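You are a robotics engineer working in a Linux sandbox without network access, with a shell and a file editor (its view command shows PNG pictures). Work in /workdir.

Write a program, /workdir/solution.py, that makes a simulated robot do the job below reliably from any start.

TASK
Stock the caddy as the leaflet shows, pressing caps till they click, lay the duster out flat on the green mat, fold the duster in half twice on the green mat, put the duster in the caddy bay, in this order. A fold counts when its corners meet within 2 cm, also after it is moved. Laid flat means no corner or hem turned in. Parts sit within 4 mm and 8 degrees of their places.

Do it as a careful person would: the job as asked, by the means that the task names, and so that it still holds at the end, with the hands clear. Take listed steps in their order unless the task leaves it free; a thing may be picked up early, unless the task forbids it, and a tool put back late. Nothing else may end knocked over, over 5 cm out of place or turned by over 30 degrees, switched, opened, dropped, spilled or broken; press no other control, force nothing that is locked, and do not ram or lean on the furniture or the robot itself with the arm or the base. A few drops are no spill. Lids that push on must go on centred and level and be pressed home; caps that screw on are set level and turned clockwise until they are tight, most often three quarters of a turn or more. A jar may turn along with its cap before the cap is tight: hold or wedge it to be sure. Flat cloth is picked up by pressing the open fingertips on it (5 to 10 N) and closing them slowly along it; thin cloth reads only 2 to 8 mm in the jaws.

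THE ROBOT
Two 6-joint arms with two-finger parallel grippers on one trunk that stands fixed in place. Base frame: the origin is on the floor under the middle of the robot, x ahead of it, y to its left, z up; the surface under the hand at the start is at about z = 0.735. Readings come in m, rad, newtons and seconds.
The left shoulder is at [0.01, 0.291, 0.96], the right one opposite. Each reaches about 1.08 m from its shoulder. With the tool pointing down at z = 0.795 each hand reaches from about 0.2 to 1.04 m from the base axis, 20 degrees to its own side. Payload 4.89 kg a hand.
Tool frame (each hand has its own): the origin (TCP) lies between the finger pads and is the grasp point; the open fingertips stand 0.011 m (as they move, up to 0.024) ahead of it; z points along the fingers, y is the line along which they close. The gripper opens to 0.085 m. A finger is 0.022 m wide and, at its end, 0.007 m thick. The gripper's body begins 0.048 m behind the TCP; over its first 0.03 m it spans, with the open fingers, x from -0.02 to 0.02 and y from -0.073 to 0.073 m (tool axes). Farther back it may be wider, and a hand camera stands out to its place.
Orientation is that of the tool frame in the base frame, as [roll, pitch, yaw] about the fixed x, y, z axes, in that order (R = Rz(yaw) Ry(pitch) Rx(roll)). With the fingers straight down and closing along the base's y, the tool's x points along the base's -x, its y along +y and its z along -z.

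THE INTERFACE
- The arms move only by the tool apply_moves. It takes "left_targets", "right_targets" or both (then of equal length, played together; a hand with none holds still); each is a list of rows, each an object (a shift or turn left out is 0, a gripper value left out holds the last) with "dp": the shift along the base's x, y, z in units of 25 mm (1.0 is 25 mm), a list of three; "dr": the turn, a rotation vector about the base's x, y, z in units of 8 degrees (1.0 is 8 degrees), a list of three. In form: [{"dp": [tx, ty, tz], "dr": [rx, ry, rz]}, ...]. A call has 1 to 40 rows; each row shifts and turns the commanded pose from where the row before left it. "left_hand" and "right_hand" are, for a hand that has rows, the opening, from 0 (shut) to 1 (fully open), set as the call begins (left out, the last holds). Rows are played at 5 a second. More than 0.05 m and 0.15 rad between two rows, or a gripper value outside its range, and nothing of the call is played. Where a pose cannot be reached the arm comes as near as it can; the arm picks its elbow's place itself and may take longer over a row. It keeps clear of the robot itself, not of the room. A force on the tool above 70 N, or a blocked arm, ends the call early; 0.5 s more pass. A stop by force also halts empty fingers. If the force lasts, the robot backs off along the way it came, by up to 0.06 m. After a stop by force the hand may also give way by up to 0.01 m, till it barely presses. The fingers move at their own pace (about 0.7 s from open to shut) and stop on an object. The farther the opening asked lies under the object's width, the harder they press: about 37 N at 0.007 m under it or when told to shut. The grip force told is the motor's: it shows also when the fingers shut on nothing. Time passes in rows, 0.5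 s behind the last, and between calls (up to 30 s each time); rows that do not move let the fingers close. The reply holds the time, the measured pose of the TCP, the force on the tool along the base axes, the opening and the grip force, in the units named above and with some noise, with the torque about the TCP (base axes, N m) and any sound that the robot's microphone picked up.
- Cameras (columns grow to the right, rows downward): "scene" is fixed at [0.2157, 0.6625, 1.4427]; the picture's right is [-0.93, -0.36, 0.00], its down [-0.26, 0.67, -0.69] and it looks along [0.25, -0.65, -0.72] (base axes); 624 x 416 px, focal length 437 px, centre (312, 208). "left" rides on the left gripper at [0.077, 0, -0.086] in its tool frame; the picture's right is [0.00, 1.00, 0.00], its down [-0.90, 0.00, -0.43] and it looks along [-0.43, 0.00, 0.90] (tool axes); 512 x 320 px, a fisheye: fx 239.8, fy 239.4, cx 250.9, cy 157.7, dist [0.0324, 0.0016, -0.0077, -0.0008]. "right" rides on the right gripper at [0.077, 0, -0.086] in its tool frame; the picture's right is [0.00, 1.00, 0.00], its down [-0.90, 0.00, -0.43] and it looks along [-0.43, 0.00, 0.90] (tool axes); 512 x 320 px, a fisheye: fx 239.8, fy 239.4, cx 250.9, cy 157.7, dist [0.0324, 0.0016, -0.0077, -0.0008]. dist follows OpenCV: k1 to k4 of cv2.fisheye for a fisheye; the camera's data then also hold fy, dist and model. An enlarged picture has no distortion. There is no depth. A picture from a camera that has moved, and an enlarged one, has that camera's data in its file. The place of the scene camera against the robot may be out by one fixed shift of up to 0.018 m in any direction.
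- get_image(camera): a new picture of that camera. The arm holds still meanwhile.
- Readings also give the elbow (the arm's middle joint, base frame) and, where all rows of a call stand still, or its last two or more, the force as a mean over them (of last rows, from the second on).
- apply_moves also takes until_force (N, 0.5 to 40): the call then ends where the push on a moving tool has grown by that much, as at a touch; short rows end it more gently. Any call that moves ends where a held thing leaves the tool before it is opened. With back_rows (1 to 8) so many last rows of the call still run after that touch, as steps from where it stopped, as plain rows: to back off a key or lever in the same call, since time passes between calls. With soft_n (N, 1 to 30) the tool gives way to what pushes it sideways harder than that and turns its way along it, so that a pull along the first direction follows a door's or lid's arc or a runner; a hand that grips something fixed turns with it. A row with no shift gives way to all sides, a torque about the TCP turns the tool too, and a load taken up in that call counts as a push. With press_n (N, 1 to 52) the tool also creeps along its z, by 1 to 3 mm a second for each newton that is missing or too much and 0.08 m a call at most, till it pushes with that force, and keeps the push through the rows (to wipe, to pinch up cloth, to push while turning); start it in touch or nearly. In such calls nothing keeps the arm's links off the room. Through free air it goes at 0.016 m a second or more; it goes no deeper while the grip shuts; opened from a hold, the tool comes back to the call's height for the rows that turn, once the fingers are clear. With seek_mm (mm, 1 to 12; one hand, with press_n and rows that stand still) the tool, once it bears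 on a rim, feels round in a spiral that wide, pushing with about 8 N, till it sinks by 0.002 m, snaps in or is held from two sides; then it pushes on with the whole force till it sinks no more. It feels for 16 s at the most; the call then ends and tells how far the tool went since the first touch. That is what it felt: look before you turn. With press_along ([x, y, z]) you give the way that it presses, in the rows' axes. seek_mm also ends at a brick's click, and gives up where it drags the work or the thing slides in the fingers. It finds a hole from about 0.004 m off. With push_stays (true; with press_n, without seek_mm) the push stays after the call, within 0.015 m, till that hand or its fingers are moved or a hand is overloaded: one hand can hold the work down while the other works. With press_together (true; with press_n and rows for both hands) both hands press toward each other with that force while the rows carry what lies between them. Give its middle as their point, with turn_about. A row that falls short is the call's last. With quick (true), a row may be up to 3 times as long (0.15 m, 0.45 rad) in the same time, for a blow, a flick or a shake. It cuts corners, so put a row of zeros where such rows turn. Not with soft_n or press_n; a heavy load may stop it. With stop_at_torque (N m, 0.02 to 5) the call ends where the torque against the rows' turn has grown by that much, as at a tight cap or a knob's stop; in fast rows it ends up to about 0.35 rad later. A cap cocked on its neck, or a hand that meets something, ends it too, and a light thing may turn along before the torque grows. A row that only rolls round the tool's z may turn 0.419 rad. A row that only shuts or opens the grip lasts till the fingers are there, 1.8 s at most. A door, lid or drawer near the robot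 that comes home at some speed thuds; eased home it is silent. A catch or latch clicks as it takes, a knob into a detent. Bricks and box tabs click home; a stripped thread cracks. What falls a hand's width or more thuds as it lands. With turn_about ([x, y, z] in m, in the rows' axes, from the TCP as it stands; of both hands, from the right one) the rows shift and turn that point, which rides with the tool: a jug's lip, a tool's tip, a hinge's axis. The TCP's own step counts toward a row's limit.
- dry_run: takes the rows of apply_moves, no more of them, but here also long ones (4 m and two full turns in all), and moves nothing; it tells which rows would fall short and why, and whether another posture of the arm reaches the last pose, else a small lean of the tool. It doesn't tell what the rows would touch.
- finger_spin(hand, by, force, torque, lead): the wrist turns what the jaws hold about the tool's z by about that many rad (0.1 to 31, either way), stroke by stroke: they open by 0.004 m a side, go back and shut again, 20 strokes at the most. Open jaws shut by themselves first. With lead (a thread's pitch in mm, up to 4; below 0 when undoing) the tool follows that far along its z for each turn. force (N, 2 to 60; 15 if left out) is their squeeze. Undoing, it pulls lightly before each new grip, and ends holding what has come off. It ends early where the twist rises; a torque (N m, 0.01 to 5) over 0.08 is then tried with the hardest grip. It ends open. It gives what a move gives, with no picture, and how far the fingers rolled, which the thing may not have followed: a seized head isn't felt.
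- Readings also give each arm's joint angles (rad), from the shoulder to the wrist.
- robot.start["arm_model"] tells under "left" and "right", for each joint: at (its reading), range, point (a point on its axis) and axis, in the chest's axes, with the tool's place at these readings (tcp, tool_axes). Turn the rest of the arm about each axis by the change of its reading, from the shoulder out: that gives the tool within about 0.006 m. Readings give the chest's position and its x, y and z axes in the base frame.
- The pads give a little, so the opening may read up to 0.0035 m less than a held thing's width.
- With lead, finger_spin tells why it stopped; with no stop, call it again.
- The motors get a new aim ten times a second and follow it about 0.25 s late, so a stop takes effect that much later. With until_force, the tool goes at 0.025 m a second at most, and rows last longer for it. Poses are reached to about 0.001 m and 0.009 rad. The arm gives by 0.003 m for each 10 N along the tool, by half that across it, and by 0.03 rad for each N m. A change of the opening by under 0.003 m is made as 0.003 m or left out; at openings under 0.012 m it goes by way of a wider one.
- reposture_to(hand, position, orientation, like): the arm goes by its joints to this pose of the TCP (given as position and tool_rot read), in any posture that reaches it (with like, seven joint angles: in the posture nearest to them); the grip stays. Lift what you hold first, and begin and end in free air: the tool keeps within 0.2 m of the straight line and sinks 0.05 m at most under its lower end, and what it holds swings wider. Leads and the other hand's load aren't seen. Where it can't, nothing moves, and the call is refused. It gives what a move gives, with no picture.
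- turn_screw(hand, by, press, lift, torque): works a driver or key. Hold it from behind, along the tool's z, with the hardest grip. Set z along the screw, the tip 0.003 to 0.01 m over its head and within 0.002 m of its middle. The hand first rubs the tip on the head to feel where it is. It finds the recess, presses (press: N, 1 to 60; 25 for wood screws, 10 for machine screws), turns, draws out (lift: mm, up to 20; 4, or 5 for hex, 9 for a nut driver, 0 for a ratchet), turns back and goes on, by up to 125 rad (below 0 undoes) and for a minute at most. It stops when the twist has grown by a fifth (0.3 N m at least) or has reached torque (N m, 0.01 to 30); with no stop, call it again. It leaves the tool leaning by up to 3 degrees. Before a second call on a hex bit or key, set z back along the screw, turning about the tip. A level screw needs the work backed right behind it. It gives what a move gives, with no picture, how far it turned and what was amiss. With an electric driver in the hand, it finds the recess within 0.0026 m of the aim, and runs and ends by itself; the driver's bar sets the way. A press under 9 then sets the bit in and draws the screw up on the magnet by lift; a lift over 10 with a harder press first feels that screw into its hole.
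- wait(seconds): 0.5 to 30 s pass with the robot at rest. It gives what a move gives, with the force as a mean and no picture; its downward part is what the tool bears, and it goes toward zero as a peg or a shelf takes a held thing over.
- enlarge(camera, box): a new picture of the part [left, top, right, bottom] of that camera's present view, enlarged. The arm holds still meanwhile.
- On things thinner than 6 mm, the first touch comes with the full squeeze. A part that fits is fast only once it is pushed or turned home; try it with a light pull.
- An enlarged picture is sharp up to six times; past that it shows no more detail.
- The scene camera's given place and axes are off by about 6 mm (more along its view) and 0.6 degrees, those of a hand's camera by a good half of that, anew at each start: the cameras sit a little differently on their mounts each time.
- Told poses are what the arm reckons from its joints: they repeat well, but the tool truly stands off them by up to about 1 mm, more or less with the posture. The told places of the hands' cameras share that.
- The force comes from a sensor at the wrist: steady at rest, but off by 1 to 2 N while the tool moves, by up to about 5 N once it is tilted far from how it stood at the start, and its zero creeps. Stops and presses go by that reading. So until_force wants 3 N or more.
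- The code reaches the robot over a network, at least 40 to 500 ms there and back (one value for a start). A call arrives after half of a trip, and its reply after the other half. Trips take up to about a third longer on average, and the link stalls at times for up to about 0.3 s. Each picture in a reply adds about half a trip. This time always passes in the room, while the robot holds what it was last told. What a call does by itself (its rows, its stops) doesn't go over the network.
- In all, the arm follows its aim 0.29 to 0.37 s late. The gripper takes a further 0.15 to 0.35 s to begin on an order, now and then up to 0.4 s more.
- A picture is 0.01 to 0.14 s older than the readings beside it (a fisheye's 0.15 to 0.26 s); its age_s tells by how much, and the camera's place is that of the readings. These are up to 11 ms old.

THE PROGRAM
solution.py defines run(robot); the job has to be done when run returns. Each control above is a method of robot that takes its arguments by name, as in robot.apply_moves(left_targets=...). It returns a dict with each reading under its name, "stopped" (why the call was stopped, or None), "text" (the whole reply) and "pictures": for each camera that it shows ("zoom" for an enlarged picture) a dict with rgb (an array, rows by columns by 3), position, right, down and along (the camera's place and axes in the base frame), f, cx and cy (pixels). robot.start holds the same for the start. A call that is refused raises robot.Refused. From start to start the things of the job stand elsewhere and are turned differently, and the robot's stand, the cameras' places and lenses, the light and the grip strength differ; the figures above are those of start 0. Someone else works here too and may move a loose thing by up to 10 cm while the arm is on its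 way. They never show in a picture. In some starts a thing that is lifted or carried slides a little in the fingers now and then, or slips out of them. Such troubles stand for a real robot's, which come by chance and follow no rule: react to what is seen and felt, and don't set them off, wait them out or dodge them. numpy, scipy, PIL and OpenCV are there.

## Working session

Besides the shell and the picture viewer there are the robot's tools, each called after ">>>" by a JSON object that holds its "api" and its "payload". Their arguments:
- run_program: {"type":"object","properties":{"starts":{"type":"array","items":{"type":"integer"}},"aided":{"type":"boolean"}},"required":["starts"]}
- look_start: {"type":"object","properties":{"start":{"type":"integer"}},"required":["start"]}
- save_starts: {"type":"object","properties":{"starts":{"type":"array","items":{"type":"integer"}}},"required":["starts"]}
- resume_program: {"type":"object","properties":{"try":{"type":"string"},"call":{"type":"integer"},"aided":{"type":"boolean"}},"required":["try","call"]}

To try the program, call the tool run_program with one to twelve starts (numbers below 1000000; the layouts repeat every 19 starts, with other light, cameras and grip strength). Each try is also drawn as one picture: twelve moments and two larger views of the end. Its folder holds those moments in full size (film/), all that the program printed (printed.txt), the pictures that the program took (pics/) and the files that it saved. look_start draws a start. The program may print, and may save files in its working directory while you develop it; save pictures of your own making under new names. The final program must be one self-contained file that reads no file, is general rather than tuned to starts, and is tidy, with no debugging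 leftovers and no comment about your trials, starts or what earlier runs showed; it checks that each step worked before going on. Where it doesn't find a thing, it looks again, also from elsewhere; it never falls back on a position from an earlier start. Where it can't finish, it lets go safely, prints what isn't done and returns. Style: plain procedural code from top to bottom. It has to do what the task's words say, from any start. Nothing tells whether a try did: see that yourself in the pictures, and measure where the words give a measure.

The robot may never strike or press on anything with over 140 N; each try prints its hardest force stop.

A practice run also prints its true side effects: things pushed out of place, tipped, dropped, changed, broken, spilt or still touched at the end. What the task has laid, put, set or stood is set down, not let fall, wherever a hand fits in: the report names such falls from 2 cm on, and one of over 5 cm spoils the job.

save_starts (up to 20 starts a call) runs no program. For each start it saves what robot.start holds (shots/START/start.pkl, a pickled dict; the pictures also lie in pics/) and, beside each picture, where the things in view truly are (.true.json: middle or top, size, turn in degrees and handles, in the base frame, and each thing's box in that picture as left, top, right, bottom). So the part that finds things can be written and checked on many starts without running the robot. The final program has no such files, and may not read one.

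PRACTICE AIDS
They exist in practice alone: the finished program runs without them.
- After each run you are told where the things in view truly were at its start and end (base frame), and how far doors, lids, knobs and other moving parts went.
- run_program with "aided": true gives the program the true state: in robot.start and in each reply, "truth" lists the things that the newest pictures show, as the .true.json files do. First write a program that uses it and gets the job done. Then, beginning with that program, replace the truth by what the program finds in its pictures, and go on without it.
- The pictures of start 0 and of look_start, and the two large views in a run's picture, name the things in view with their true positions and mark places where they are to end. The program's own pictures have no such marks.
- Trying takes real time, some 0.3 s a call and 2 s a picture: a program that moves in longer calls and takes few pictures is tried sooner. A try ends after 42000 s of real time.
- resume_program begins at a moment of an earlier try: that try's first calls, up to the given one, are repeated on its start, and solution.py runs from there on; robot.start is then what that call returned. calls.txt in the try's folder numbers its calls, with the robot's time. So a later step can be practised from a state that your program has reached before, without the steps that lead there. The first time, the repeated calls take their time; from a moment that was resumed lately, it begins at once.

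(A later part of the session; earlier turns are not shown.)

```bash
cd /workdir && ls src && wc src/*.py && cat src/p4_fold.py
```

```text
cal.txt
dev_head.py
m_data.py
m_drag.py
m_fold.py
m_full.py
m_job.py
m_lift.py
m_loop.py
m_move.py
m_none.py
m_pics.py
m_scoop.py
m_scoop049.py
m_spread.py
m_stock.py
m_tent.py
m_two.py
m_x.py
old_air.py
p1_base.py
p2_parts.py
p3_cloth.py
p4_fold.py
p5_run.py
x_head.py
    87    539   5072 src/dev_head.py
    30    217   1747 src/m_data.py
    30    186   1687 src/m_drag.py
    10     51    536 src/m_fold.py
     9     26    300 src/m_full.py
     9     25    257 src/m_job.py
    34    267   2493 src/m_lift.py
    12     48    581 src/m_loop.py
    39    317   2636 src/m_move.py
     1      0      1 src/m_none.py
    30    189   1566 src/m_pics.py
    51    453   3813 src/m_scoop.py
    51    453   3813 src/m_scoop049.py
    10     39    493 src/m_spread.py
     8     14    227 src/m_stock.py
    48    460   3908 src/m_tent.py
    18     78    939 src/m_two.py
    23    151   1283 src/m_x.py
   323   1709  14549 src/old_air.py
   370   1844  14295 src/p1_base.py
   686   4168  34625 src/p2_parts.py
   470   2985  23497 src/p3_cloth.py
   322   2022  16756 src/p4_fold.py
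    55    221   2208 src/p5_run.py
    28    266   2366 src/x_head.py
  2754  16728 139648 total
# ---------------------------------------------------------------- folding and packing

INSET = 0.02
PATIENCE = 3000.0


def fold_once(rim):
    """Pinch the middles of the near and far hems, lift until the halves hang together, and draw them out to the right.

    The right hand keeps its hold on the near end of the fold."""
    ahead = heading(bot["mat"]["yaw"])
    near, far, along = midline(rim, ahead)
    if not pinch({"left": pose(far - INSET * along + 0.036 * UP, bearing(along)),
                  "right": pose(near + INSET * along + 0.036 * UP, bearing(along) + np.pi)}):
        return False
    grips = {hand: here(hand) for hand in SIDE}
    middle = np.mean([crest(grip) for grip in grips.values()], axis=0)
    swing = wrap(bearing(ahead) - bearing(along))

    def held(across, height, tip):
        turn = Rotation.from_rotvec(tip * ahead) * Rotation.from_rotvec(swing * UP)
        return {hand: carried(grips[hand], middle, mat_point(0.0, across, MAT_TOP + height), turn.as_rotvec()) for hand in SIDE}

    if not carry({hand: shifted(grips[hand], 0.15 * UP) for hand in SIDE}, held(0.07, 0.175, 0.0), held(0.06, 0.15, 0.0),
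                 held(0.0, 0.11, 0.15), held(-0.092, 0.035, 0.5), held(-0.10, 0.025, 0.5), step=0.012):
        return False
    slip_off({"left": 0.04 * np.cross(ahead, UP)})
    return holds_cloth("right")


def crest(where):
    """Where the top of a pinched-up fold lies between the pads."""
    return where[:3] + 0.006 * tool_axes(where)[:, 2]


def slip_off(runs):
    """Open the fingers and draw them off the cloth level, which tips what they held over flat."""
    set_jaws({hand: gap(hand) + 0.012 for hand in runs})
    away = {hand: shifted(here(hand), run + 0.004 * UP) for hand, run in runs.items()}
    play(route([away, {hand: shifted(away[hand], 0.06 * UP) for hand in runs}], step=0.012))
    play(route([{hand: shifted(risen(hand, CLEAR), run) for hand, run in runs.items()}]))


def view_strip():
    """Look at the duster that is folded once; the middle of its fold, its axes and the places of both grips, or None if it lies badly."""
    spot = mat_point(0.0, -0.03, MAT_TOP + 0.002)
    set_jaws({"left": OPEN})
    rim = duster_outline(look_from("left", spot, 0.5, field=0.95), spot)
    log_truth("view", None)
    if rim is None or not folded(rim, 1, here("right")[:2]):
        return None
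    axes = spin(bearing(midline(rim, heading(bot["mat"]["yaw"]))[2]))
    corners = sorted((at_height(corner, spot[2]) for corner in frame_of(rim)), key=lambda corner: corner @ axes[:, 1])
    pivot = np.mean(corners[:2], axis=0)
    near, far = sorted((corners[2:] - pivot) @ axes, key=lambda corner: corner[0])
    log("strip", (near * 1000).round(), (far * 1000).round(), ((crest(here("right")) - pivot) @ axes * 1000).round())
    return {"place": pivot, "axes": axes, "near": near, "far": far, "radius": (pivot - crest(here("right"))) @ axes[:, 0]}


def flap_turn(angle, roll):
    """A turn of the strip's near end, in the strip's axes, about a line at that angle to its fold."""
    return Rotation.from_rotvec(-roll * heading(-angle))


def at_fold(strip, angle, roll, lift=0.0, place=None):
    """The right hand's goal as it goes with the near end: lifted by so much, or else at that place over the strip."""
    spoke, hemward, _ = flap_turn(angle, roll).apply(np.diag([-1.0, 1.0, 1.0]))
    liked = unit(np.array([0.0, 1.25 - angle / np.pi, -1.0]))
    fingers = unit(liked - 0.55 * (liked @ spoke) * spoke)
    tips = 0.02 * hemward + (place or strip["radius"] * spoke + lift * UP)
    return {"right": gripping(point_of(strip, tips), *[fingers, unit(np.cross(spoke, fingers))] @ strip["axes"].T, np.pi / 2)}


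def at_hem(strip, angle, roll, lift=0.0, place=None):
    """The same for the left hand, which holds the two loose corners."""
    turn = flap_turn(angle, roll)
    tips = place or turn.apply(strip["near"] + [0.014, -0.038, 0.0]) + lift * UP
    return {"left": gripping(point_of(strip, tips), *turn.apply([heading(0.39), UP]) @ strip["axes"].T, -1.0)}


def take_loose_corners(strip):
    """The right hand lifts the near end until it stands as a taut triangle, and the left one takes both its layers by their faces."""
    if not carry(*(at_fold(strip, np.pi / 4, roll, 0.018 * np.sin(roll)) for roll in np.linspace(0.4, np.pi / 2, 4)), step=0.012):
        return False
    log_truth("stood", "right")
    grip = shifted(at_hem(strip, np.pi / 4, np.pi / 2)["left"], strip["axes"] @ [-0.003, -0.003, 0.0])
    course = (-0.03, 0.1), (-0.03, 0.0), (0.005, -0.009), (0.001, -0.008), (0.0, -0.004), (0.0, 0.0)
    stops = within_reach(*({"left": shifted(grip, dip * tool_axes(grip)[:, 2] + rise * UP)} for dip, rise in course), level_pads=True)
    if not stops:
        return False
    move(stops[0], jaws={"left": 0.06})
    move(*stops[1:3], step=0.015)
    log_peek("left")
    for stop, opening in zip(stops[3:], (0.036, 0.024, 0.013)):
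        move(stop, jaws={"left": opening})
    set_jaws({"left": 0.0})
    log("straddled", gap("left"), gap("right"))
    log_truth("straddled", "left")
    return holds_cloth("left")


def fold_again():
    """Lay the strip's near end over onto the far one, on a path that leaves it hanging slack so that the fold comes in the middle."""
    strip = view_strip()
    if not strip or not take_loose_corners(strip):
        return False
    stops = [at_fold(strip, angle, np.pi / 2, lift) | at_hem(strip, angle, np.pi / 2, 0.008)
             for angle, lift in ((0.95, 0.014), (1.25, 0.011))]
    for roll, run, height in ((1.67, 0.035, 0.139), (2.02, 0.375, 0.109), (2.4, 0.70, 0.064), (2.8, 0.93, 0.029), (3.0, 1.0, 0.0165)):
        stops.append(at_fold(strip, np.pi / 2, roll, place=(run * (strip["radius"] - 0.005), 0.0, height * strip["radius"] / 0.131))
                     | at_hem(strip, np.pi / 2, min(roll, 2.2), place=(run * (strip["far"][0] - 0.0205), strip["far"][1] - 0.033, 1.03 * height)))
    if not carry(*stops, step=0.012):
        return False
    log_truth("placed", "left")
    log_peek("left", 0.18)
    slip_off({"left": strip["axes"] @ [0.012, 0.02, 0.0], "right": strip["axes"] @ [0.0, -0.035, 0.0]})
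    return True


def fold_twice(rim):
    iron(rim)
    rim = view_duster(mat_point(0.0, 0.0), 0.55)
    return folded(rim, 0) and fold_once(rim) and fold_again()


def loose_tips(rim):
    """Look aslant at the packet's loose corner: the tips in its outline and, last, that of the top layer, whose hems cast shadows."""
    middle = at_height(rim.mean(0), MAT_TOP + 0.008)
    out = bearing(max(frame_of(rim) - middle[:2], key=lambda spoke: spoke @ heading(bot["mat"]["yaw"] + 1.04)[:2]))
    park("right")
    colour, places = plan_view(look_from("left", middle, 0.33, -2.2, 0.62, field=0.7), middle, 0.135, middle[2], 0.0008)
    log_picture("diag", colour)
    cloth = ndimage.binary_fill_holes(largest(ndimage.binary_opening(paint(colour, "yellow"))))
    if cloth.sum() < 20000:
        raise RuntimeError("the folded duster is not to be seen")
    light = cv2.GaussianBlur(colour[..., 1], (0, 0), 1.0)
    dark = ndimage.black_tophat(light, 9) / np.median(light[cloth])
    depth = ndimage.distance_transform_edt(cloth & ~ndimage.binary_propagation(dark > 0.12, mask=dark > 0.06))
    top = ndimage.binary_dilation(largest(depth > 11), iterations=22, mask=depth > 1.5)
    tips = [places[cloth][np.argmax(places[cloth] @ heading(out + turn))] for turn in (-0.4, 0.0, 0.4)]
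    return np.array([*tips, places[top][np.argmax(places[top] @ heading(out))] + 0.002 * heading(out)])


def unfold(rim, tips):
    """Turn the packet's top corner back, take the one beneath it with the other hand, and lay the duster out by the two."""
    out = at_height(unit(tips.mean(0)[:2] - rim.mean(0)), 0.0)
    park("left")
    if (pinch({"right": pose(at_height(tips[-1] - 0.042 * spin(-0.25) @ out, 0.79), bearing(out) + np.pi / 4)}, 0.044)
            and carry(*({"right": shifted(here("right"), rise * UP - back * out)} for back, rise in ((0.03, 0.055), (0.13, 0.07))), step=0.015)
            and pinch({"left": grip_across(tips[0] - 0.03 * out, out, -0.6, 0.79)}, 0.046)):
        lay_out({"left": -np.pi / 2, "right": 2.0}, {"left": -np.pi / 4, "right": 2.0})


def scoop(edge, inward, push):
    """Take all layers by their edge with the right hand: one pad pushes against it and lifts it, and the other closes on it."""
    wide, slant, floor = 0.07, 0.12, 0.0
    yaw = grip_across(edge, inward, 0.0)[3]

    def pad_at(reach, height, lean, opening=wide):
        where = pose([0.0, 0.0, 0.0], yaw, lean, bearing(inward))
        across = np.sin(lean) * UP + np.cos(lean) * inward
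        ahead = (0.024 - 0.013 * (opening / OPEN) ** 2.7) * tool_axes(where)[:, 2]
        middle = edge + reach * inward + (floor + height) * UP + opening / 2 * across
        return {"right": carried(where, ahead, middle, across * tilt * (lean - slant))}

    for tilt in (0.0, 0.25, 0.5, -0.25, 0.75):
        approach = pad_at(-0.015, 0.15, slant), pad_at(-0.015, 0.012, slant)
        if reachable(*approach, *(pad_at(push, 0.012, SCOOP_LEAN, opening) for opening in (wide, 0.0))):
            break
    else:
        return False
    move(*approach, jaws={"right": wide})
    for _ in range(3):
        feel(pad_at(-0.015, -0.006, slant), 3)
        if here("right")[2] < pad_at(0.0, 0.004, slant)["right"][2]:
            break
    else:
        return False
    floor = here("right")[2] - pad_at(0.0, 0.0, slant)["right"][2]
    play(route([pad_at(0.005, 0.0, slant)], step=0.004), press_n=3)
    play(route([pad_at((0.005 + push) / 2, 0.006, slant), pad_at(push - 0.001, 0.011, SCOOP_LEAN / 2),
                pad_at(push, 0.012, SCOOP_LEAN)], step=0.003, turn=0.09))
    for opening in np.linspace(wide, 0.0, 5)[1:]:
        play(route([pad_at(push, 0.012, SCOOP_LEAN, opening)]), {"right": opening})
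    stay(["right"], 2)
    log("scooped", tilt, round(floor, 4), gap("right"))
    return 0.0018 < gap("right") < 0.01


def drag_into_bay(rim, tries):
    """Take the packet by its closed corner and draw it over a corner of the bay, along the bay's diagonal."""
    park("left")
    clear_mat()
    frame = frame_of(rim)
    corner = frame[np.argmax(frame @ heading(bot["mat"]["yaw"] - 2.1)[:2])]
    inward = at_height(unit(frame.mean(0) - corner), 0.0)
    corner = at_height(corner, MAT_TOP) + inward * ((rim - corner) @ inward[:2]).min()
    if not scoop(corner, inward, (0.016, 0.011, 0.02)[tries % 3]):
        return
    log_offs("scooped")
    bay, sockets = at_height(bot["caddy"]["place"], MAT_TOP), bearing(bot["caddy"]["axes"][:, 0])
    way = max((heading(sockets + turn) for turn in (-np.pi / 4, np.pi / 4)), key=lambda way: way @ (bay - corner))
    grip = here("right")
    yaw = grip[3] + wrap(bearing(way) - bearing(-inward))
    if carry(*({"right": where} for where in (
            on_tips(corner - 0.01 * inward + 0.022 * UP, grip[3], grip[4:]), on_tips(bay - 0.20 * way + 0.025 * UP, yaw, -0.6 * way),
            on_tips(bay - 0.165 * way + 0.043 * UP, yaw, -0.6 * way),
            on_tips(bay - 0.05 * way + 0.043 * UP, yaw, -0.5 * way), on_tips(bay + 0.06 * way + 0.04 * UP, yaw, 0.2 * heading(sockets)),
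            on_tips(bay + 0.092 * way + 0.034 * UP, yaw, 0.2 * heading(sockets)))), step=0.012):
        log_peek("right")
        slip_off({"right": 0.015 * way})


def in_bay(rim):
    return np.abs(on_caddy(rim)).max() < 0.106


def pack_duster():
    """Look at the duster, do the step that its state calls for, and so on until it lies neatly folded in the bay."""
    spot, packet, drags = mat_point(0.18, -0.33), False, 0
    while (packet or bot["now"]["t"] < PATIENCE) and in_a_row("missed") < 4:
        try:
            set_down()
            rim = view_duster(at_height(spot, MAT_TOP + 0.008 * packet), 0.42 if packet else 0.55)
            log_sides(rim, packet)
            packet = neat = packet and folded(rim, 2) and drags < 7
            if packet:
                tips = loose_tips(rim)
                log("TIPS", round(length(tips[:, None] - tips).max() * 1000, 1))
                neat = length(tips[:, None] - tips).max() < min(0.018 + 0.0007 * bot["lays"].count("folded"), 0.02) + 0.0025 * (drags > 0)
            if neat and in_bay(rim):
                return
            log_stage(int(neat), drags)
            if neat and on_mat(rim):
                step, spot, drags = "dragged", bot["caddy"]["place"], drags + 1
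                drag_into_bay(rim, drags - 1)
            elif packet and on_mat(rim):
                step, spot, packet = "unfolded", mat_point(0.0, 0.0), False
                unfold(rim, tips)
            elif folded(rim, 0) and on_mat(rim):
                step, spot, drags = "folded", mat_point(0.04, -0.03), 0
                packet = fold_twice(rim)
            else:
                spot, packet = mat_point(0.0, 0.0), False
                step = spread(rim)
        except (RuntimeError, ValueError) as trouble:
            print("trying again:", trouble)
            log("TROUBLE", traceback.format_exc()[-400:])
            step = "missed"
        bot["lays"].append(step)
    raise RuntimeError("the duster won't come right")


# ---------------------------------------------------------------- moving the caddy

def see_caddy():
    go_and_face("right", bot["caddy"]["place"], 0.40, easy_yaw("right", bot["caddy"]["place"]))
    caddy = track_caddy()
    bot["caddy"] = caddy or bot["caddy"]
    return bool(caddy)


def carry_caddy(goal):
    """Take the caddy by a side wall, if it can be the one that goes ahead, lift it a little and set it down as the goal stands."""
    caddy, pivot = bot["caddy"], np.array([0.025, 0.0, 0.0])
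    facing = bearing(caddy["axes"][:, 0])
    turn = wrap(bearing(goal["axes"][:, 0]) - facing)
    start, end = point_of(caddy, pivot), at_height(point_of(goal, pivot), TABLE)
    easy = easy_yaw("right", (start + end) / 2) - turn / 2
    leading = np.copysign(1.0, heading(facing + turn / 2 + np.pi / 2) @ (end - start))
    for side, (along, about) in [(side, way) for way in ((0.04, 0.0), (-0.01, np.pi)) for side in (leading, -leading)]:
        grip = pose(point_of(caddy, np.array([along, side * 0.0985, 0.034])), easy + wrap(facing + about - easy))
        stops = [{"right": carried(grip, start, start + min(1.0, 1.5 * share) * (end - start) + 0.021 * UP, share * turn * UP)}
                 for share in np.linspace(0.0, 1.0, 7)]
        if reachable({"right": raised(grip, 0.90)}, *stops):
            break
    else:
        raise RuntimeError("the caddy is out of reach")
    move({"right": raised(grip, 0.90)}, {"right": shifted(grip, 0.03 * UP)}, jaws={"right": 0.016})
    feel({"right": grip}, 5)
    log("wall", side, along, round(turn, 2), (here("right") - grip)[:3].round(4), force("right"))
    if here("right")[2] < grip[2] + 0.008:
        set_jaws({"right": 0.0})
        log("wall gap", gap("right"), force("right"), bot["now"]["right_wrist_torque"])
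        if gap("right") > 0.002 and move(stops[0], step=0.004):
            log_caddy_state()
            play(route(stops[1:], step=0.005, turn=0.04), until_force=15)
            log_caddy_state()
            feel({"right": raised(here("right"), grip[2] - 0.002)}, 8, 0.002)
            swung = here("right")[3] - grip[3]
            place = here("right")[:3] + spin(swung) @ (caddy["place"] - grip[:3])
            bot["caddy"] = thing(CADDY, at_height(place, caddy["place"][2]), spin(facing + swung))
    set_jaws({"right": 0.016})
    move({"right": shifted(here("right"), 0.04 * UP)}, step=0.015)
    move({"right": raised(here("right"), CLEAR)})


def clear_mat():
    """Stand the caddy to the right of the mat, with a free corner of the bay toward it."""
    bot.setdefault("home", bot["caddy"])
    for _ in range(5):
        if not see_caddy():
            locate_caddy("right")
        facing = bearing(bot["caddy"]["axes"][:, 0])
        angle = min(bot["mat"]["yaw"] + np.radians([-60, -160]), key=lambda angle: abs(wrap(angle - facing)))
        place = bot["mat"]["middle"] + spin(bot["mat"]["yaw"]) @ [-0.075, -0.44, 0.0] - 0.025 * heading(angle)
        if length((place - bot["caddy"]["place"])[:2]) < 0.025 and abs(wrap(angle - facing)) < 0.2:
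            return
        carry_caddy(thing(CADDY, place, spin(angle)))
    raise RuntimeError("the caddy can't be moved off the mat")


def put_caddy_back():
    home = bot["home"]
    for _ in range(5):
        if not see_caddy():
            break
        turn = wrap(bearing(home["axes"][:, 0]) - bearing(bot["caddy"]["axes"][:, 0]))
        if length((home["place"] - bot["caddy"]["place"])[:2]) < 0.025 and abs(turn) < 0.25:
            return
        carry_caddy(home)
    raise RuntimeError("the caddy can't be moved back")
```

```bash
cd /workdir && cat src/p5_run.py && cat src/m_job.py
```

```text
# ---------------------------------------------------------------- the job

def look_around():
    park("left", "right")
    calibrate("left")
    locate_mat()
    park("left")
    calibrate("right")


def check_caddy():
    """Look once more at what stands topmost in each socket, and at the duster."""
    capped = [part.get("onto") for part in PARTS.values()]
    for name in PARTS:
        if name not in capped and not in_place(name):
            print(f"not done: the {name} doesn't seem to be in its place")
    rim = view_duster(at_height(bot["caddy"]["place"], MAT_TOP + 0.008), 0.42)
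    if not (folded(rim, 2) and in_bay(rim)):
        print("not done: the duster doesn't lie folded in the bay")


def clear_hands():
    """Set down whatever the hands hold and take them away."""
    try:
        if len(bot["stocked"]) == len(PARTS):
            set_down()
        elif holds_part():
            over = pose(mat_point(-0.05, -0.02, CLEAR))
            move({"right": raised(here("right"), CLEAR)}, {"right": over})
            feel({"right": raised(over, TABLE + 0.02)}, 4)
            release(gap("right"))
        park("left", "right")
    except (RuntimeError, bot["robot"].Refused) as trouble:
        print("the hands are not clear:", trouble)


def run(robot):
    bot.clear()
    bot.update(robot=robot, now=robot.start, lens=robot.start["pictures"], survey=[], lays=[], stocked=[], clicks=0,
               mount={hand: np.zeros(6) for hand in SIDE}, balance={hand: np.ones(3, np.float32) for hand in SIDE})
    steps = {"find the mat and the caddy": look_around,
             "stock the caddy": stock_caddy,
             "make room on the mat": clear_mat,
             "lay the duster flat, fold it twice and put it in the bay": pack_duster,
             "put the caddy back": put_caddy_back,
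             "check the caddy": check_caddy}
    for done, step in enumerate(steps.values()):
        try:
            step()
            log("STEP", done)
        except (RuntimeError, ValueError, robot.Refused) as trouble:
            print("not done:", "; ".join(list(steps)[done:]), "-", trouble)
            log("FAILED", traceback.format_exc()[-600:])
            break
    clear_hands()
_run = run
def run(robot):
    PEEK[0] = True; MINUTES[0] = 150
    try:
        _run(Spy(robot)); log("DONE"); spread_log()
    except KeyError as e:
        log("ENOUGH", repr(e))
    except Exception:
        log("FAILED", traceback.format_exc()[-600:])
```

```bash
cd /workdir && cat src/p3_cloth.py
```

```text
# ---------------------------------------------------------------- seeing the mat and the duster

CLOTH = 0.296
MAT_TOP = 0.737
SCOOP_LEAN = 0.7


def mat_point(along, across, z=MAT_TOP):
    return at_height(bot["mat"]["centre"], z) + spin(bot["mat"]["yaw"]) @ [along, across, 0.0]


def locate_mat():
    for x, y in ((0.55, 0.22), (0.50, 0.05), (0.60, 0.40), (0.40, 0.22)):
        spot = np.array([x, y, MAT_TOP])
        for _ in range(2):
            colour, places = plan_view(look_from("left", spot, 0.55, field=1.15), spot, 0.36, MAT_TOP, 0.002)
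            green = largest(ndimage.binary_opening(paint(colour, "mat"), iterations=3))
            log_picture("mat", colour * (1 - 0.5 * green[..., None]))
            if green.sum() < 5000:
                break
            centre, sides, angle = cv2.minAreaRect((places[green][:, :2] * 1000).astype(np.float32))
            spot = at_height(np.array(centre) / 1000, MAT_TOP)
            log("mat", spot.round(3), np.round(sides), round(angle, 1))
            if 385 < min(sides) and 408 < max(sides) < 440:
                handy = np.clip([0.52, 0.15, MAT_TOP], spot - [0.03, 0.018, 0.0], spot + [0.025, 0.0, 0.0])
                bot["mat"] = {"middle": spot, "centre": handy, "yaw": wrap(np.radians(angle), np.pi / 2)}
                return
    raise RuntimeError("the green mat is not to be seen")


def duster_outline(view, centre):
    """The duster's outline on a level plane, anticlockwise with a point every millimetre."""
    colour, places = plan_view(view, centre, 0.30, centre[2] + 0.002)
    mask = ndimage.binary_fill_holes(largest(ndimage.binary_opening(paint(colour, "yellow"), iterations=2)))
    log_picture("plan", colour)
    if mask.sum() < 4000:
        return None
    cells = max(cv2.findContours(mask.astype(np.uint8), cv2.RETR_EXTERNAL, cv2.CHAIN_APPROX_NONE)[0], key=len)[:, 0]
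    rim = ndimage.gaussian_filter1d(places[cells[:, 1], cells[:, 0], :2], 1.2, axis=0, mode="wrap")
    if area(rim) < 0:
        rim = rim[::-1]
    rim = np.vstack([rim, rim[:1]])
    run = np.concatenate([[0.0], np.cumsum(length(np.diff(rim, axis=0)))])
    marks = np.arange(0.0, run[-1], 0.001)
    return np.stack([np.interp(marks, run, rim[:, 0]), np.interp(marks, run, rim[:, 1])], -1)


def view_duster(spot, distance):
    """Look down on the duster, first at that spot and then all over the table; returns its outline."""
    for lookout in [spot, *(mat_point(along, across) for across in (-0.33, 0.0, -0.6, 0.3) for along in (0.18, -0.12))]:
        for _ in range(3):
            hand = "left" if lookout[1] > mat_point(0.0, -0.2)[1] else "right"
            park(OTHER[hand])
            if gap(hand) < OPEN - 0.005:
                set_jaws({hand: OPEN})
            rim = duster_outline(look_from(hand, lookout, distance, field=0.95), lookout)
            log_truth("view", None)
            if rim is None:
                break
            middle = (rim.min(0) + rim.max(0)) / 2
            if np.abs(rim - lookout[:2]).max() < 0.38 * distance or length(middle - lookout[:2]) < 0.02:
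                return rim
            lookout = at_height(middle, spot[2])
    raise RuntimeError("the duster is not to be found")


def cross(a, b):
    return a[..., 0] * b[..., 1] - a[..., 1] * b[..., 0]


def area(rim):
    return cross(rim, np.roll(rim, -1, axis=0)).sum() / 2


def rim_at(rim, mark):
    return rim[mark % len(rim)]


def stretch_of(rim, first, last):
    return rim_at(rim, np.arange(first, first + (last - first) % len(rim) + 1))


def bulge(points):
    return np.abs(cross(unit(points[-1] - points[0]), points - points[0])).max()


def tip_at(rim, mark):
    """A tip of the outline: its point, its two arms, the angle between them and the way that halves it."""
    back, ahead = (unit(rim_at(rim, mark + 42 * sense) - rim_at(rim, mark + 6 * sense)) for sense in (-1, 1))
    angle = (bearing(back) - bearing(ahead)) % (2 * np.pi)
    return {"mark": mark, "point": rim[mark], "back": back, "ahead": ahead, "angle": angle,
            "inward": heading(bearing(ahead) + angle / 2)[:2]}


def tips_of(rim, arm=28):
    before, after = unit(rim - np.roll(rim, arm, axis=0)), unit(np.roll(rim, -arm, axis=0) - rim)
    turn = np.arctan2(cross(before, after), (before * after).sum(-1))
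    marks = np.flatnonzero((turn > 0.7) & (turn == ndimage.maximum_filter1d(turn, 2 * arm, mode="wrap")))
    return [tip_at(rim, mark) for mark in marks]


def likely_edges(rim):
    """Pairs of tips that may be the two ends of one hem, the likeliest first; unless the duster lies mostly open, only sure ones."""
    found = []
    for first in tips_of(rim):
        for last in tips_of(rim):
            span, along = length(last["point"] - first["point"]), unit(last["point"] - first["point"])
            skews = np.arccos(np.clip([first["ahead"] @ along, -last["back"] @ along], -1, 1))
            oddness = np.abs(np.array([first["angle"], last["angle"]]) - np.pi / 2)
            if 0.17 < span < 0.32 and ((skews < 0.6) & (oddness < 0.35)).any() and skews.max() < 0.9:
                found.append((skews.sum() + oddness.sum() + 15 * abs(span - CLOTH) + along @ [0.1, 0.4], first, last))
    found.sort(key=lambda entry: entry[0])
    log("edges", [(round(float(flaw), 2), a["point"].round(2).tolist(), b["point"].round(2).tolist()) for flaw, a, b in found])
    return [(first, last) for flaw, first, last in found
            if (flaw < 0.75 or area(rim) > 0.62 * CLOTH ** 2) and clear_of_caddy(first["point"]) and clear_of_caddy(last["point"])]


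def four_corners(rim):
    """The marks of the outline's points nearest the corners of the rectangle round it, anticlockwise."""
    box = cv2.boxPoints(cv2.minAreaRect((rim * 1000).astype(np.float32))) / 1000.0
    if area(box) < 0:
        box = box[::-1]
    outward = unit(unit(box - np.roll(box, 1, axis=0)) + unit(box - np.roll(box, -1, axis=0)))
    return np.argmax(rim @ outward.T, axis=0)


def frame_of(rim):
    """Where the lines of the outline's four sides meet, anticlockwise."""
    marks = four_corners(rim)
    sides = [stretch_of(rim, a, b) for a, b in zip(marks, np.roll(marks, -1))]
    starts, ends = (np.array([side[k * len(side) // 6:(k + 2) * len(side) // 6 + 1].mean(0) for side in sides]) for k in (1, 3))
    ways, last_ways = unit(ends - starts), np.roll(unit(ends - starts), 1, axis=0)
    return starts + ways * (cross(np.roll(starts, 1, axis=0) - starts, last_ways) / (cross(ways, last_ways) + 1e-9))[:, None]


def midline(rim, way):
    """Of the two lines that halve the duster, the one nearer that way: its start, its end and its direction."""
    frame = frame_of(rim)
    halves = np.array([at_height(point, MAT_TOP) for point in (frame + np.roll(frame, 1, axis=0)) / 2])
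    ways = unit(halves - np.roll(halves, 2, axis=0))
    k = np.argmax(ways @ way)
    return halves[k - 2], halves[k], ways[k]


def folded(rim, folds, hidden=(0.0, 0.0)):
    """Is this, but for a spot that a hand hides, the outline of the duster with so many folds, flush and with nothing turned in?"""
    frame = frame_of(rim)
    sides = np.sort(length(frame - np.roll(frame, 1, axis=0)))
    surplus = sides - CLOTH * np.repeat([0.5 if folds > 0 else 1.0, 0.5 if folds > 1 else 1.0], 2)
    lacks = length(rim[:, None] - frame[length(frame - hidden) > 0.06]).min(0)
    inside = np.array([cv2.pointPolygonTest(frame.astype(np.float32), point.tolist(), True) for point in rim[length(rim - hidden) > 0.06]])
    log("folded?", folds, "share", round(area(rim) / CLOTH ** 2, 2), *(((surplus * 1000).round(), (lacks * 1000).round(), round(inside.min() * 1000), round(inside.max() * 1000)) if abs(surplus).max() < 0.05 else ()))
    most = 0.014 if folds else 0.0125 if in_a_row("smoothed") > 1 else 0.009
    return -0.016 - 0.003 * folds < surplus.min() and surplus.max() < 0.016 and lacks.max() < most and abs(inside).max() < 0.012


def on_mat(rim):
    return (np.abs((rim - bot["mat"]["middle"][:2]) @ spin(bot["mat"]["yaw"])[:2, :2]) < [0.212, 0.202]).all()


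def on_caddy(points):
    """Level points in the caddy's own axes."""
    return (points[..., :2] - bot["caddy"]["place"][:2]) @ bot["caddy"]["axes"][:2, :2]


def clear_of_caddy(spot):
    """Is there room for a pinch at the spot, off the bay's walls and away from the parts?"""
    own = on_caddy(spot)
    return abs(np.abs(own).max() - 0.099) > 0.045 and length(SOCKETS[:, :2] - own).min() > 0.125


# ---------------------------------------------------------------- pinching and laying

def holds_cloth(hand):
    return 0.0006 < gap(hand) < 0.02


def holds_fold(hand):
    return 0.00175 < gap(hand) < 0.02


def way_down(goals):
    """Stops that lead from above to these poses; None if they are out of reach or leave no room between the arms."""
    closer = {hand: raised(shifted(goal, [0.0, -0.008 * SIDE[hand], 0.0]), 0.758 - 0.01 * SIDE[hand]) for hand, goal in goals.items()}
    stops = within_reach({hand: raised(goal, 0.90) for hand, goal in goals.items()}, goals, closer, level_pads=True)
    return stops and stops[:2]


def pinch(goals, opening=0.04):
    """Press the open fingertips on the cloth at these poses, close them along it by steps, and shut them clear of the table."""
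    hands = sorted(goals, reverse=True)
    stops = way_down(goals)
    if not stops:
        return False
    move(*stops, jaws={h: opening for h in hands})
    for hand in hands:
        feel({hand: raised(here(hand), 0.752)}, 3)
    stay(hands, 2, press_n=5)
    for width in np.linspace(opening, 0.01, 5)[1:]:
        stay(hands, 1, {h: width for h in hands}, press_n=5)
    move({h: shifted(here(h), 0.004 * UP) for h in hands})
    set_jaws({h: 0.0 for h in hands})
    log("pinched", hands, [gap(h) for h in hands], [float(round(here(h)[2], 4)) for h in hands])
    return all(map(holds_fold, hands))


def let_go(*hands):
    """Open those of the hands that are down at the cloth and draw them off it, back along the fingers and then up."""
    hands = [hand for hand in hands if here(hand)[2] < 0.85 or holds_cloth(hand)]
    if hands:
        set_jaws({hand: max(0.016, 3.5 * gap(hand)) for hand in hands})
        away = {hand: shifted(here(hand), [*(-0.055 * here(hand)[4:]), 0.015]) for hand in hands}
        play(route([away, {hand: shifted(away[hand], 0.04 * UP) for hand in hands}], step=0.012))
        play(route([{hand: risen(hand, 0.90) for hand in hands}], step=0.025), {hand: 0.06 for hand in hands})


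def set_down():
    """Lower the duster onto the mat if a hand still holds it up, and let go."""
    high = [hand for hand in SIDE if holds_cloth(hand) and fingertips(here(hand))[2] > MAT_TOP + 0.04]
    if len(high) == 1 and not holds_cloth(OTHER[high[0]]):
        park(OTHER[high[0]])
    if high:
        middle = np.mean([fingertips(here(hand)) for hand in high], axis=0)
        goals = middle + 0.04 * UP, mat_point(-0.08, 0.0, min(middle[2] + 0.04, MAT_TOP + 0.25)), mat_point(0.07, 0.0, MAT_TOP + 0.03)
        carry(*({hand: shifted(here(hand), goal - middle) for hand in high} for goal in goals), step=0.02)
    let_go(*SIDE)


def grip_across(spot, way, liked, z=0.772):
    """The pose for a pinch at the spot, with the fingers closing along that way and a yaw near the liked one."""
    return pose(at_height(spot, z), liked + wrap(bearing(way) + np.pi / 2 - liked, np.pi))


def stretch():
    """Draw the hands apart until the cloth between them is just taut; returns the span between the fingertips."""
    left, right = here("left"), here("right")
    way = unit(left[:3] - right[:3])
    feel({"left": shifted(left, way * (0.45 - length(left[:3] - right[:3])))}, 4)
    span = length(fingertips(here("left")) - fingertips(here("right"))) - 0.006
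    log("span", round(span, 3), force("left"), force("right"), gap("left"), gap("right"))
    return span


def pair_poses(along, height, span, yaws, tip=0.42):
    """Both hands side by side over the mat, leaning in toward each other and, by tip, back."""
    return {hand: on_tips(mat_point(along, side * span / 2, MAT_TOP + height), yaws[hand],
                          spin(bot["mat"]["yaw"]) @ [-tip, -side * 0.42, 0.0]) for hand, side in SIDE.items()}


def carry(*stops, **pace):
    """Move what the hands hold through the goals; False if they are out of reach or it slips."""
    stops = within_reach(*stops)
    return bool(stops) and move(*stops, **pace)


def lay_out(hanging, lying):
    """Both hands hold the duster: lift it, pull it taut and draw it out over the mat from near to far, with those yaws."""
    apart = length(fingertips(here("left")) - fingertips(here("right")))
    if not carry({h: shifted(here(h), 0.05 * UP) for h in SIDE}, pair_poses(-0.10, 0.33, apart - 0.01, hanging, 0.2),
                 step=0.03, ease=0.5):
        return False
    span = stretch()
    log_truth("stretched", "left")
    return (holds_cloth("left") and holds_cloth("right") and carry(pair_poses(-0.22, 0.30, span, hanging), step=0.025, ease=1.0)
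            and not stay(list(SIDE), 3)
            and carry(pair_poses(-0.12, 0.225, span, hanging), pair_poses(0.075, 0.045, span, lying),
                      pair_poses(0.125, 0.016, span, lying), step=0.02))


def trail_way(hand):
    return heading(bot["mat"]["yaw"] - 1.21 * SIDE[hand])


def handy_yaw(hand, yaw):
    """The yaw, kept to those at which the hand works freely over the mat."""
    middle = easy_yaw(hand, bot["mat"]["centre"]) - 0.3 * SIDE[hand]
    return np.clip(yaw, middle - 1.0, middle + 1.0)


def trail_out(hand, *course):
    """Hang the duster over the mat and lower it, so that its lowest tip trails; each stop is a run, a height and a lean."""
    park(OTHER[hand])
    start, way = here(hand), trail_way(hand)
    yaw = handy_yaw(hand, start[3])
    for back in (-0.07,) if hand == "left" else (0.0, 0.05, 0.10):
        top, *lower = (on_tips(mat_point(0.0, 0.0, MAT_TOP + height) + max(run - back, -0.28) * way, yaw, lean * way)
                       for run, height, lean in course)
        lifted = pose(at_height(0.7 * start + 0.3 * top, top[2] + 0.06), yaw, 0.5, bearing(top[:3] - shoulder(hand)))
        stops = within_reach(*({hand: where} for where in (raised(start, max(start[2], 0.89)), lifted, top, *lower)))
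        if stops:
            return move(*stops[:3], step=0.035, ease=0.8) and not stay([hand], 3) and move(*stops[3:], step=0.02)
    return False


def view_held(holder):
    """The outline of the duster as the free hand sees it, and how far it trails from the holder."""
    spot = mat_point(0.0, 0.03 * SIDE[holder])
    set_jaws({OTHER[holder]: OPEN})
    rim = duster_outline(look_from(OTHER[holder], spot, 0.47, 0.9 * SIDE[holder], 0.38, field=1.0), spot)
    log_truth("held", None)
    if rim is None:
        return None, 0.0
    return rim, ((rim - fingertips(here(holder))[:2]) @ trail_way(holder)[:2]).max()


def trail(holder):
    """Trail the duster from high up, and from lower if it proves to hang short; returns its outline, or None."""
    for course, least in ((((0.12, 0.385, 0.7), (-0.15, 0.255, 0.5), (-0.24, 0.17, 0.4)), 0.17),
                          (((0.12, 0.29, 0.6), (-0.16, 0.14, 0.5), (-0.25, 0.04, 0.5)), 0.0)):
        if not trail_out(holder, *course):
            break
        rim, run = view_held(holder)
        log("trails", holder, round(run, 3))
        if run > least:
            return rim
    return None


def take_tip(hand, rim, way, margins, thickest=0.02):
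    """Pinch the duster as far out that way as a margin inside its outline allows; if that is no good, go on to the next margin."""
    grid = np.stack(np.meshgrid(*(np.arange(low, high, 0.005) for low, high in zip(rim.min(0), rim.max(0)))), -1).reshape(-1, 2)
    grid = grid[(length(grid - fingertips(here(OTHER[hand]))[:2]) > 0.13) & (length(grid - shoulder(hand)[:2]) < 0.92)]
    depths = np.array([cv2.pointPolygonTest(rim[::3].astype(np.float32), point.tolist(), True) for point in grid])
    spots = [max(filter(clear_of_caddy, grid[depths > margin]), key=lambda spot: spot @ way[:2], default=None) for margin in margins]
    spots = [spot for spot in spots if spot is not None]
    for k, spot in enumerate(spots):
        out = spot - grid[(depths > 0) & (length(grid - spot) < 0.08)].mean(0) + 0.003 * way[:2]
        grip = grip_across(spot, heading(bearing(out) + k * np.pi / 2), easy_yaw(hand, spot) - 0.4 * SIDE[hand], 0.80)
        log("take", hand, k, spot.round(3))
        if pinch({hand: grip}, 0.046) and (gap(hand) < thickest or k == len(spots) - 1):
            return True
        let_go(hand)
    return False


def open_up(rim, tries):
    """Open the duster hand over hand: the newest grip stays, the other hand takes the tip that trails, and both lay it out."""
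    holder = "right" if length(rim - shoulder("right")[:2]).min() < 0.86 else "left"
    park(OTHER[holder])
    if not take_tip(holder, rim, heading(1.2 + 2.4 * tries), (0.026, 0.036, 0.018)):
        return
    laid = False
    for _ in range(6):
        free = OTHER[holder]
        rim = view_held(holder)[0] if laid else trail(holder)
        log("HELD", holder, laid, rim is not None and round(area(rim) / CLOTH ** 2, 2))
        if rim is None or laid and likely_edges(rim):
            return
        if not (take_tip(free, rim, heading(bot["mat"]["yaw"] + 2.95 * SIDE[free]), (0.022, 0.04, 0.058), 0.0032) if laid
                else take_tip(free, rim, trail_way(holder), (0.021, 0.032, 0.014))):
            return
        turn = wrap(bot["mat"]["yaw"] + np.pi / 2 - bearing(here("left") - here("right")))
        yaws = {hand: handy_yaw(hand, here(hand)[3] + turn * (hand == free)) for hand in SIDE}
        laid = lay_out(yaws, yaws)
        holding = [hand for hand in (free, holder) if holds_cloth(hand)]
        if len(holding) != 1 and not (laid and holding):
            return
        holder = holding[0]
        let_go(OTHER[holder])


def lay_by_edge(first, last):
    """Pinch the duster at both ends of a hem and lay it out; False if the hands can't get at them."""
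    along = unit(last["point"] - first["point"])
    turns_over = along @ heading(1.4)[:2] < 0
    tips = dict(zip(SIDE, (first, last) if turns_over else (last, first)))
    facing = bearing(tips["left"]["point"] - tips["right"]["point"]) - np.pi / 2
    turn = wrap(bot["mat"]["yaw"] - facing)
    twists = (np.pi / 4, np.pi / 2) if turns_over else (-np.pi / 4, 0.0)
    grips = {hand: wrist_spared(hand, grip_across(tip["point"] + 0.02 * tip["inward"], tip["inward"],
                                                  facing - SIDE[hand] * (np.pi / 2 + twists[0])),
                                turn + SIDE[hand] * max(twists, key=abs)) for hand, tip in tips.items()}
    if length(grips["left"][:2] - grips["right"][:2]) < 0.17 or not way_down(grips):
        return False
    log("edge lay", "flip" if turns_over else "same", [round(grips[h][3], 1) for h in SIDE])
    pinch(grips, 0.046)
    for hand in SIDE:
        if not holds_fold(hand):
            let_go(hand)
            pinch({hand: shifted(grips[hand], at_height(0.009 * tips[hand]["inward"], 0.0))}, 0.046)
    if all(map(holds_fold, SIDE)):
        lay_out(*({hand: here(hand)[3] + turn + SIDE[hand] * twist for hand in SIDE} for twist in twists))
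    return True


def touch_down(grips, opening):
    """Set the fingertips on the cloth; False if a place is out of reach."""
    stops = within_reach({hand: raised(grip, 0.88) for hand, grip in grips.items()}, grips, level_pads=True)
    if stops:
        move(*stops, jaws={hand: opening for hand in grips})
        for hand in grips:
            feel({hand: raised(here(hand), 0.752)}, 3)
    return bool(stops)


def lift_off(*hands):
    move({hand: raised(here(hand), 0.79) for hand in hands}, step=0.008)
    move({hand: raised(here(hand), 0.88) for hand in hands})


def draw_out(hand, tip, out, lack):
    """One fingertip pins the cloth while the other, pressing on the corner's tip, opens and draws it out."""
    inset = 0.024 + 0.005 * (in_a_row("smoothed") % 2)
    if touch_down({hand: grip_across(tip - inset * out, out, -SIDE[hand] * 0.6, 0.785)}, 0.036):
        stay([hand], 2, press_n=5)
        start = here(hand)
        for run in np.linspace(0.0, lack + 0.002, 2 + int(lack / 0.007))[1:]:
            play({hand: [raised(shifted(start, run / 2 * out), here(hand)[2])]}, {hand: 0.036 + run}, press_n=5)
        lift_off(hand)


def wipe_out(hand, tip, out, lack):
    """Stroke a corner that lies turned in outward, with a pad just clear of the flat cloth."""
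    behind = max(0.027, lack + 0.006)
    if touch_down({hand: grip_across(tip - (behind - 0.03) * out, out, -SIDE[hand] * 0.6, 0.785)}, 0.06):
        low = shifted(here(hand), 0.0065 * UP)
        end = shifted(low, (behind + lack + 0.003) * out)
        play(route([{hand: low}, {hand: end}, {hand: raised(end, 0.79)}], step=0.008))
        play(route([{hand: raised(end, 0.88)}]))


def iron(rim):
    """Press on both ends of each diagonal in turn and draw them apart, which takes the curl and the waves out of the corners."""
    tips = np.array([at_height(rim[mark], MAT_TOP) for mark in four_corners(rim)])
    for ends in (tips[::2], tips[1::2]):
        ends = dict(zip(SIDE, ends[np.argsort(-ends[:, 1])]))
        way = unit(ends["left"] - ends["right"])
        if touch_down({hand: grip_across(ends[hand] - 0.014 * side * way, way, -side * 0.6, 0.785) for hand, side in SIDE.items()}, 0.0035):
            stay(list(SIDE), 1, press_n=4)
            play(route([{hand: shifted(here(hand), 0.008 * side * way) for hand, side in SIDE.items()}], step=0.003), press_n=4)
            lift_off(*SIDE)


def smooth_corners(rim):
    """Where the duster lies square but for its corners, smooth those; False if it doesn't, or if that has stopped helping."""
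    frame = frame_of(rim)
    outs = unit(frame - frame.mean(0))
    lacks = (frame * outs).sum(1) - (rim @ outs.T).max(0)
    if (np.abs(length(frame - np.roll(frame, 1, axis=0)) - CLOTH).max() > 0.016 or not 0.006 < lacks.max() < 0.05
            or in_a_row("smoothed") > 1 and lacks.sum() > bot["lack"] - 0.003):
        return False
    bot["lack"] = lacks.sum()
    fronts = [rim[rim @ out > (rim @ out).max() - 0.004] for out in outs]
    blunt = [lack > 0.023 or lack > 0.011 and np.ptp(cross(out, front)) > 0.025 for out, lack, front in zip(outs, lacks, fronts)]
    for k in sorted(np.flatnonzero(lacks > 0.005), key=lambda k: (blunt[k], outs[k, 1])):
        hand = "left" if outs[k, 1] > 0 else "right"
        log("corner", hand, round(lacks[k], 3), "wipe" if blunt[k] else "draw")
        park(OTHER[hand])
        tip = at_height(fronts[k].mean(0) + 0.0017 * outs[k], MAT_TOP)
        if blunt[k]:
            wipe_out(hand, tip, at_height(outs[k], 0.0), lacks[k])
            break
        draw_out(hand, tip, at_height(outs[k], 0.0), lacks[k])
    return True


def in_a_row(name):
    """How many of the latest steps with the duster went by that name."""
    return next((k for k, past in enumerate(reversed(bot["lays"])) if past != name), len(bot["lays"]))


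def spread(rim):
    """Take one step toward a duster that lies flat, the finest that its state allows; returns that step's name."""
    share = area(rim) / CLOTH ** 2
    if share > 0.85 and on_mat(rim) and smooth_corners(rim):
        return "smoothed"
    if (share > 0.8 or in_a_row("laid") < 3) and any(lay_by_edge(*edge) for edge in likely_edges(rim)):
        return "laid"
    open_up(rim, in_a_row("opened"))
    return "opened"
```

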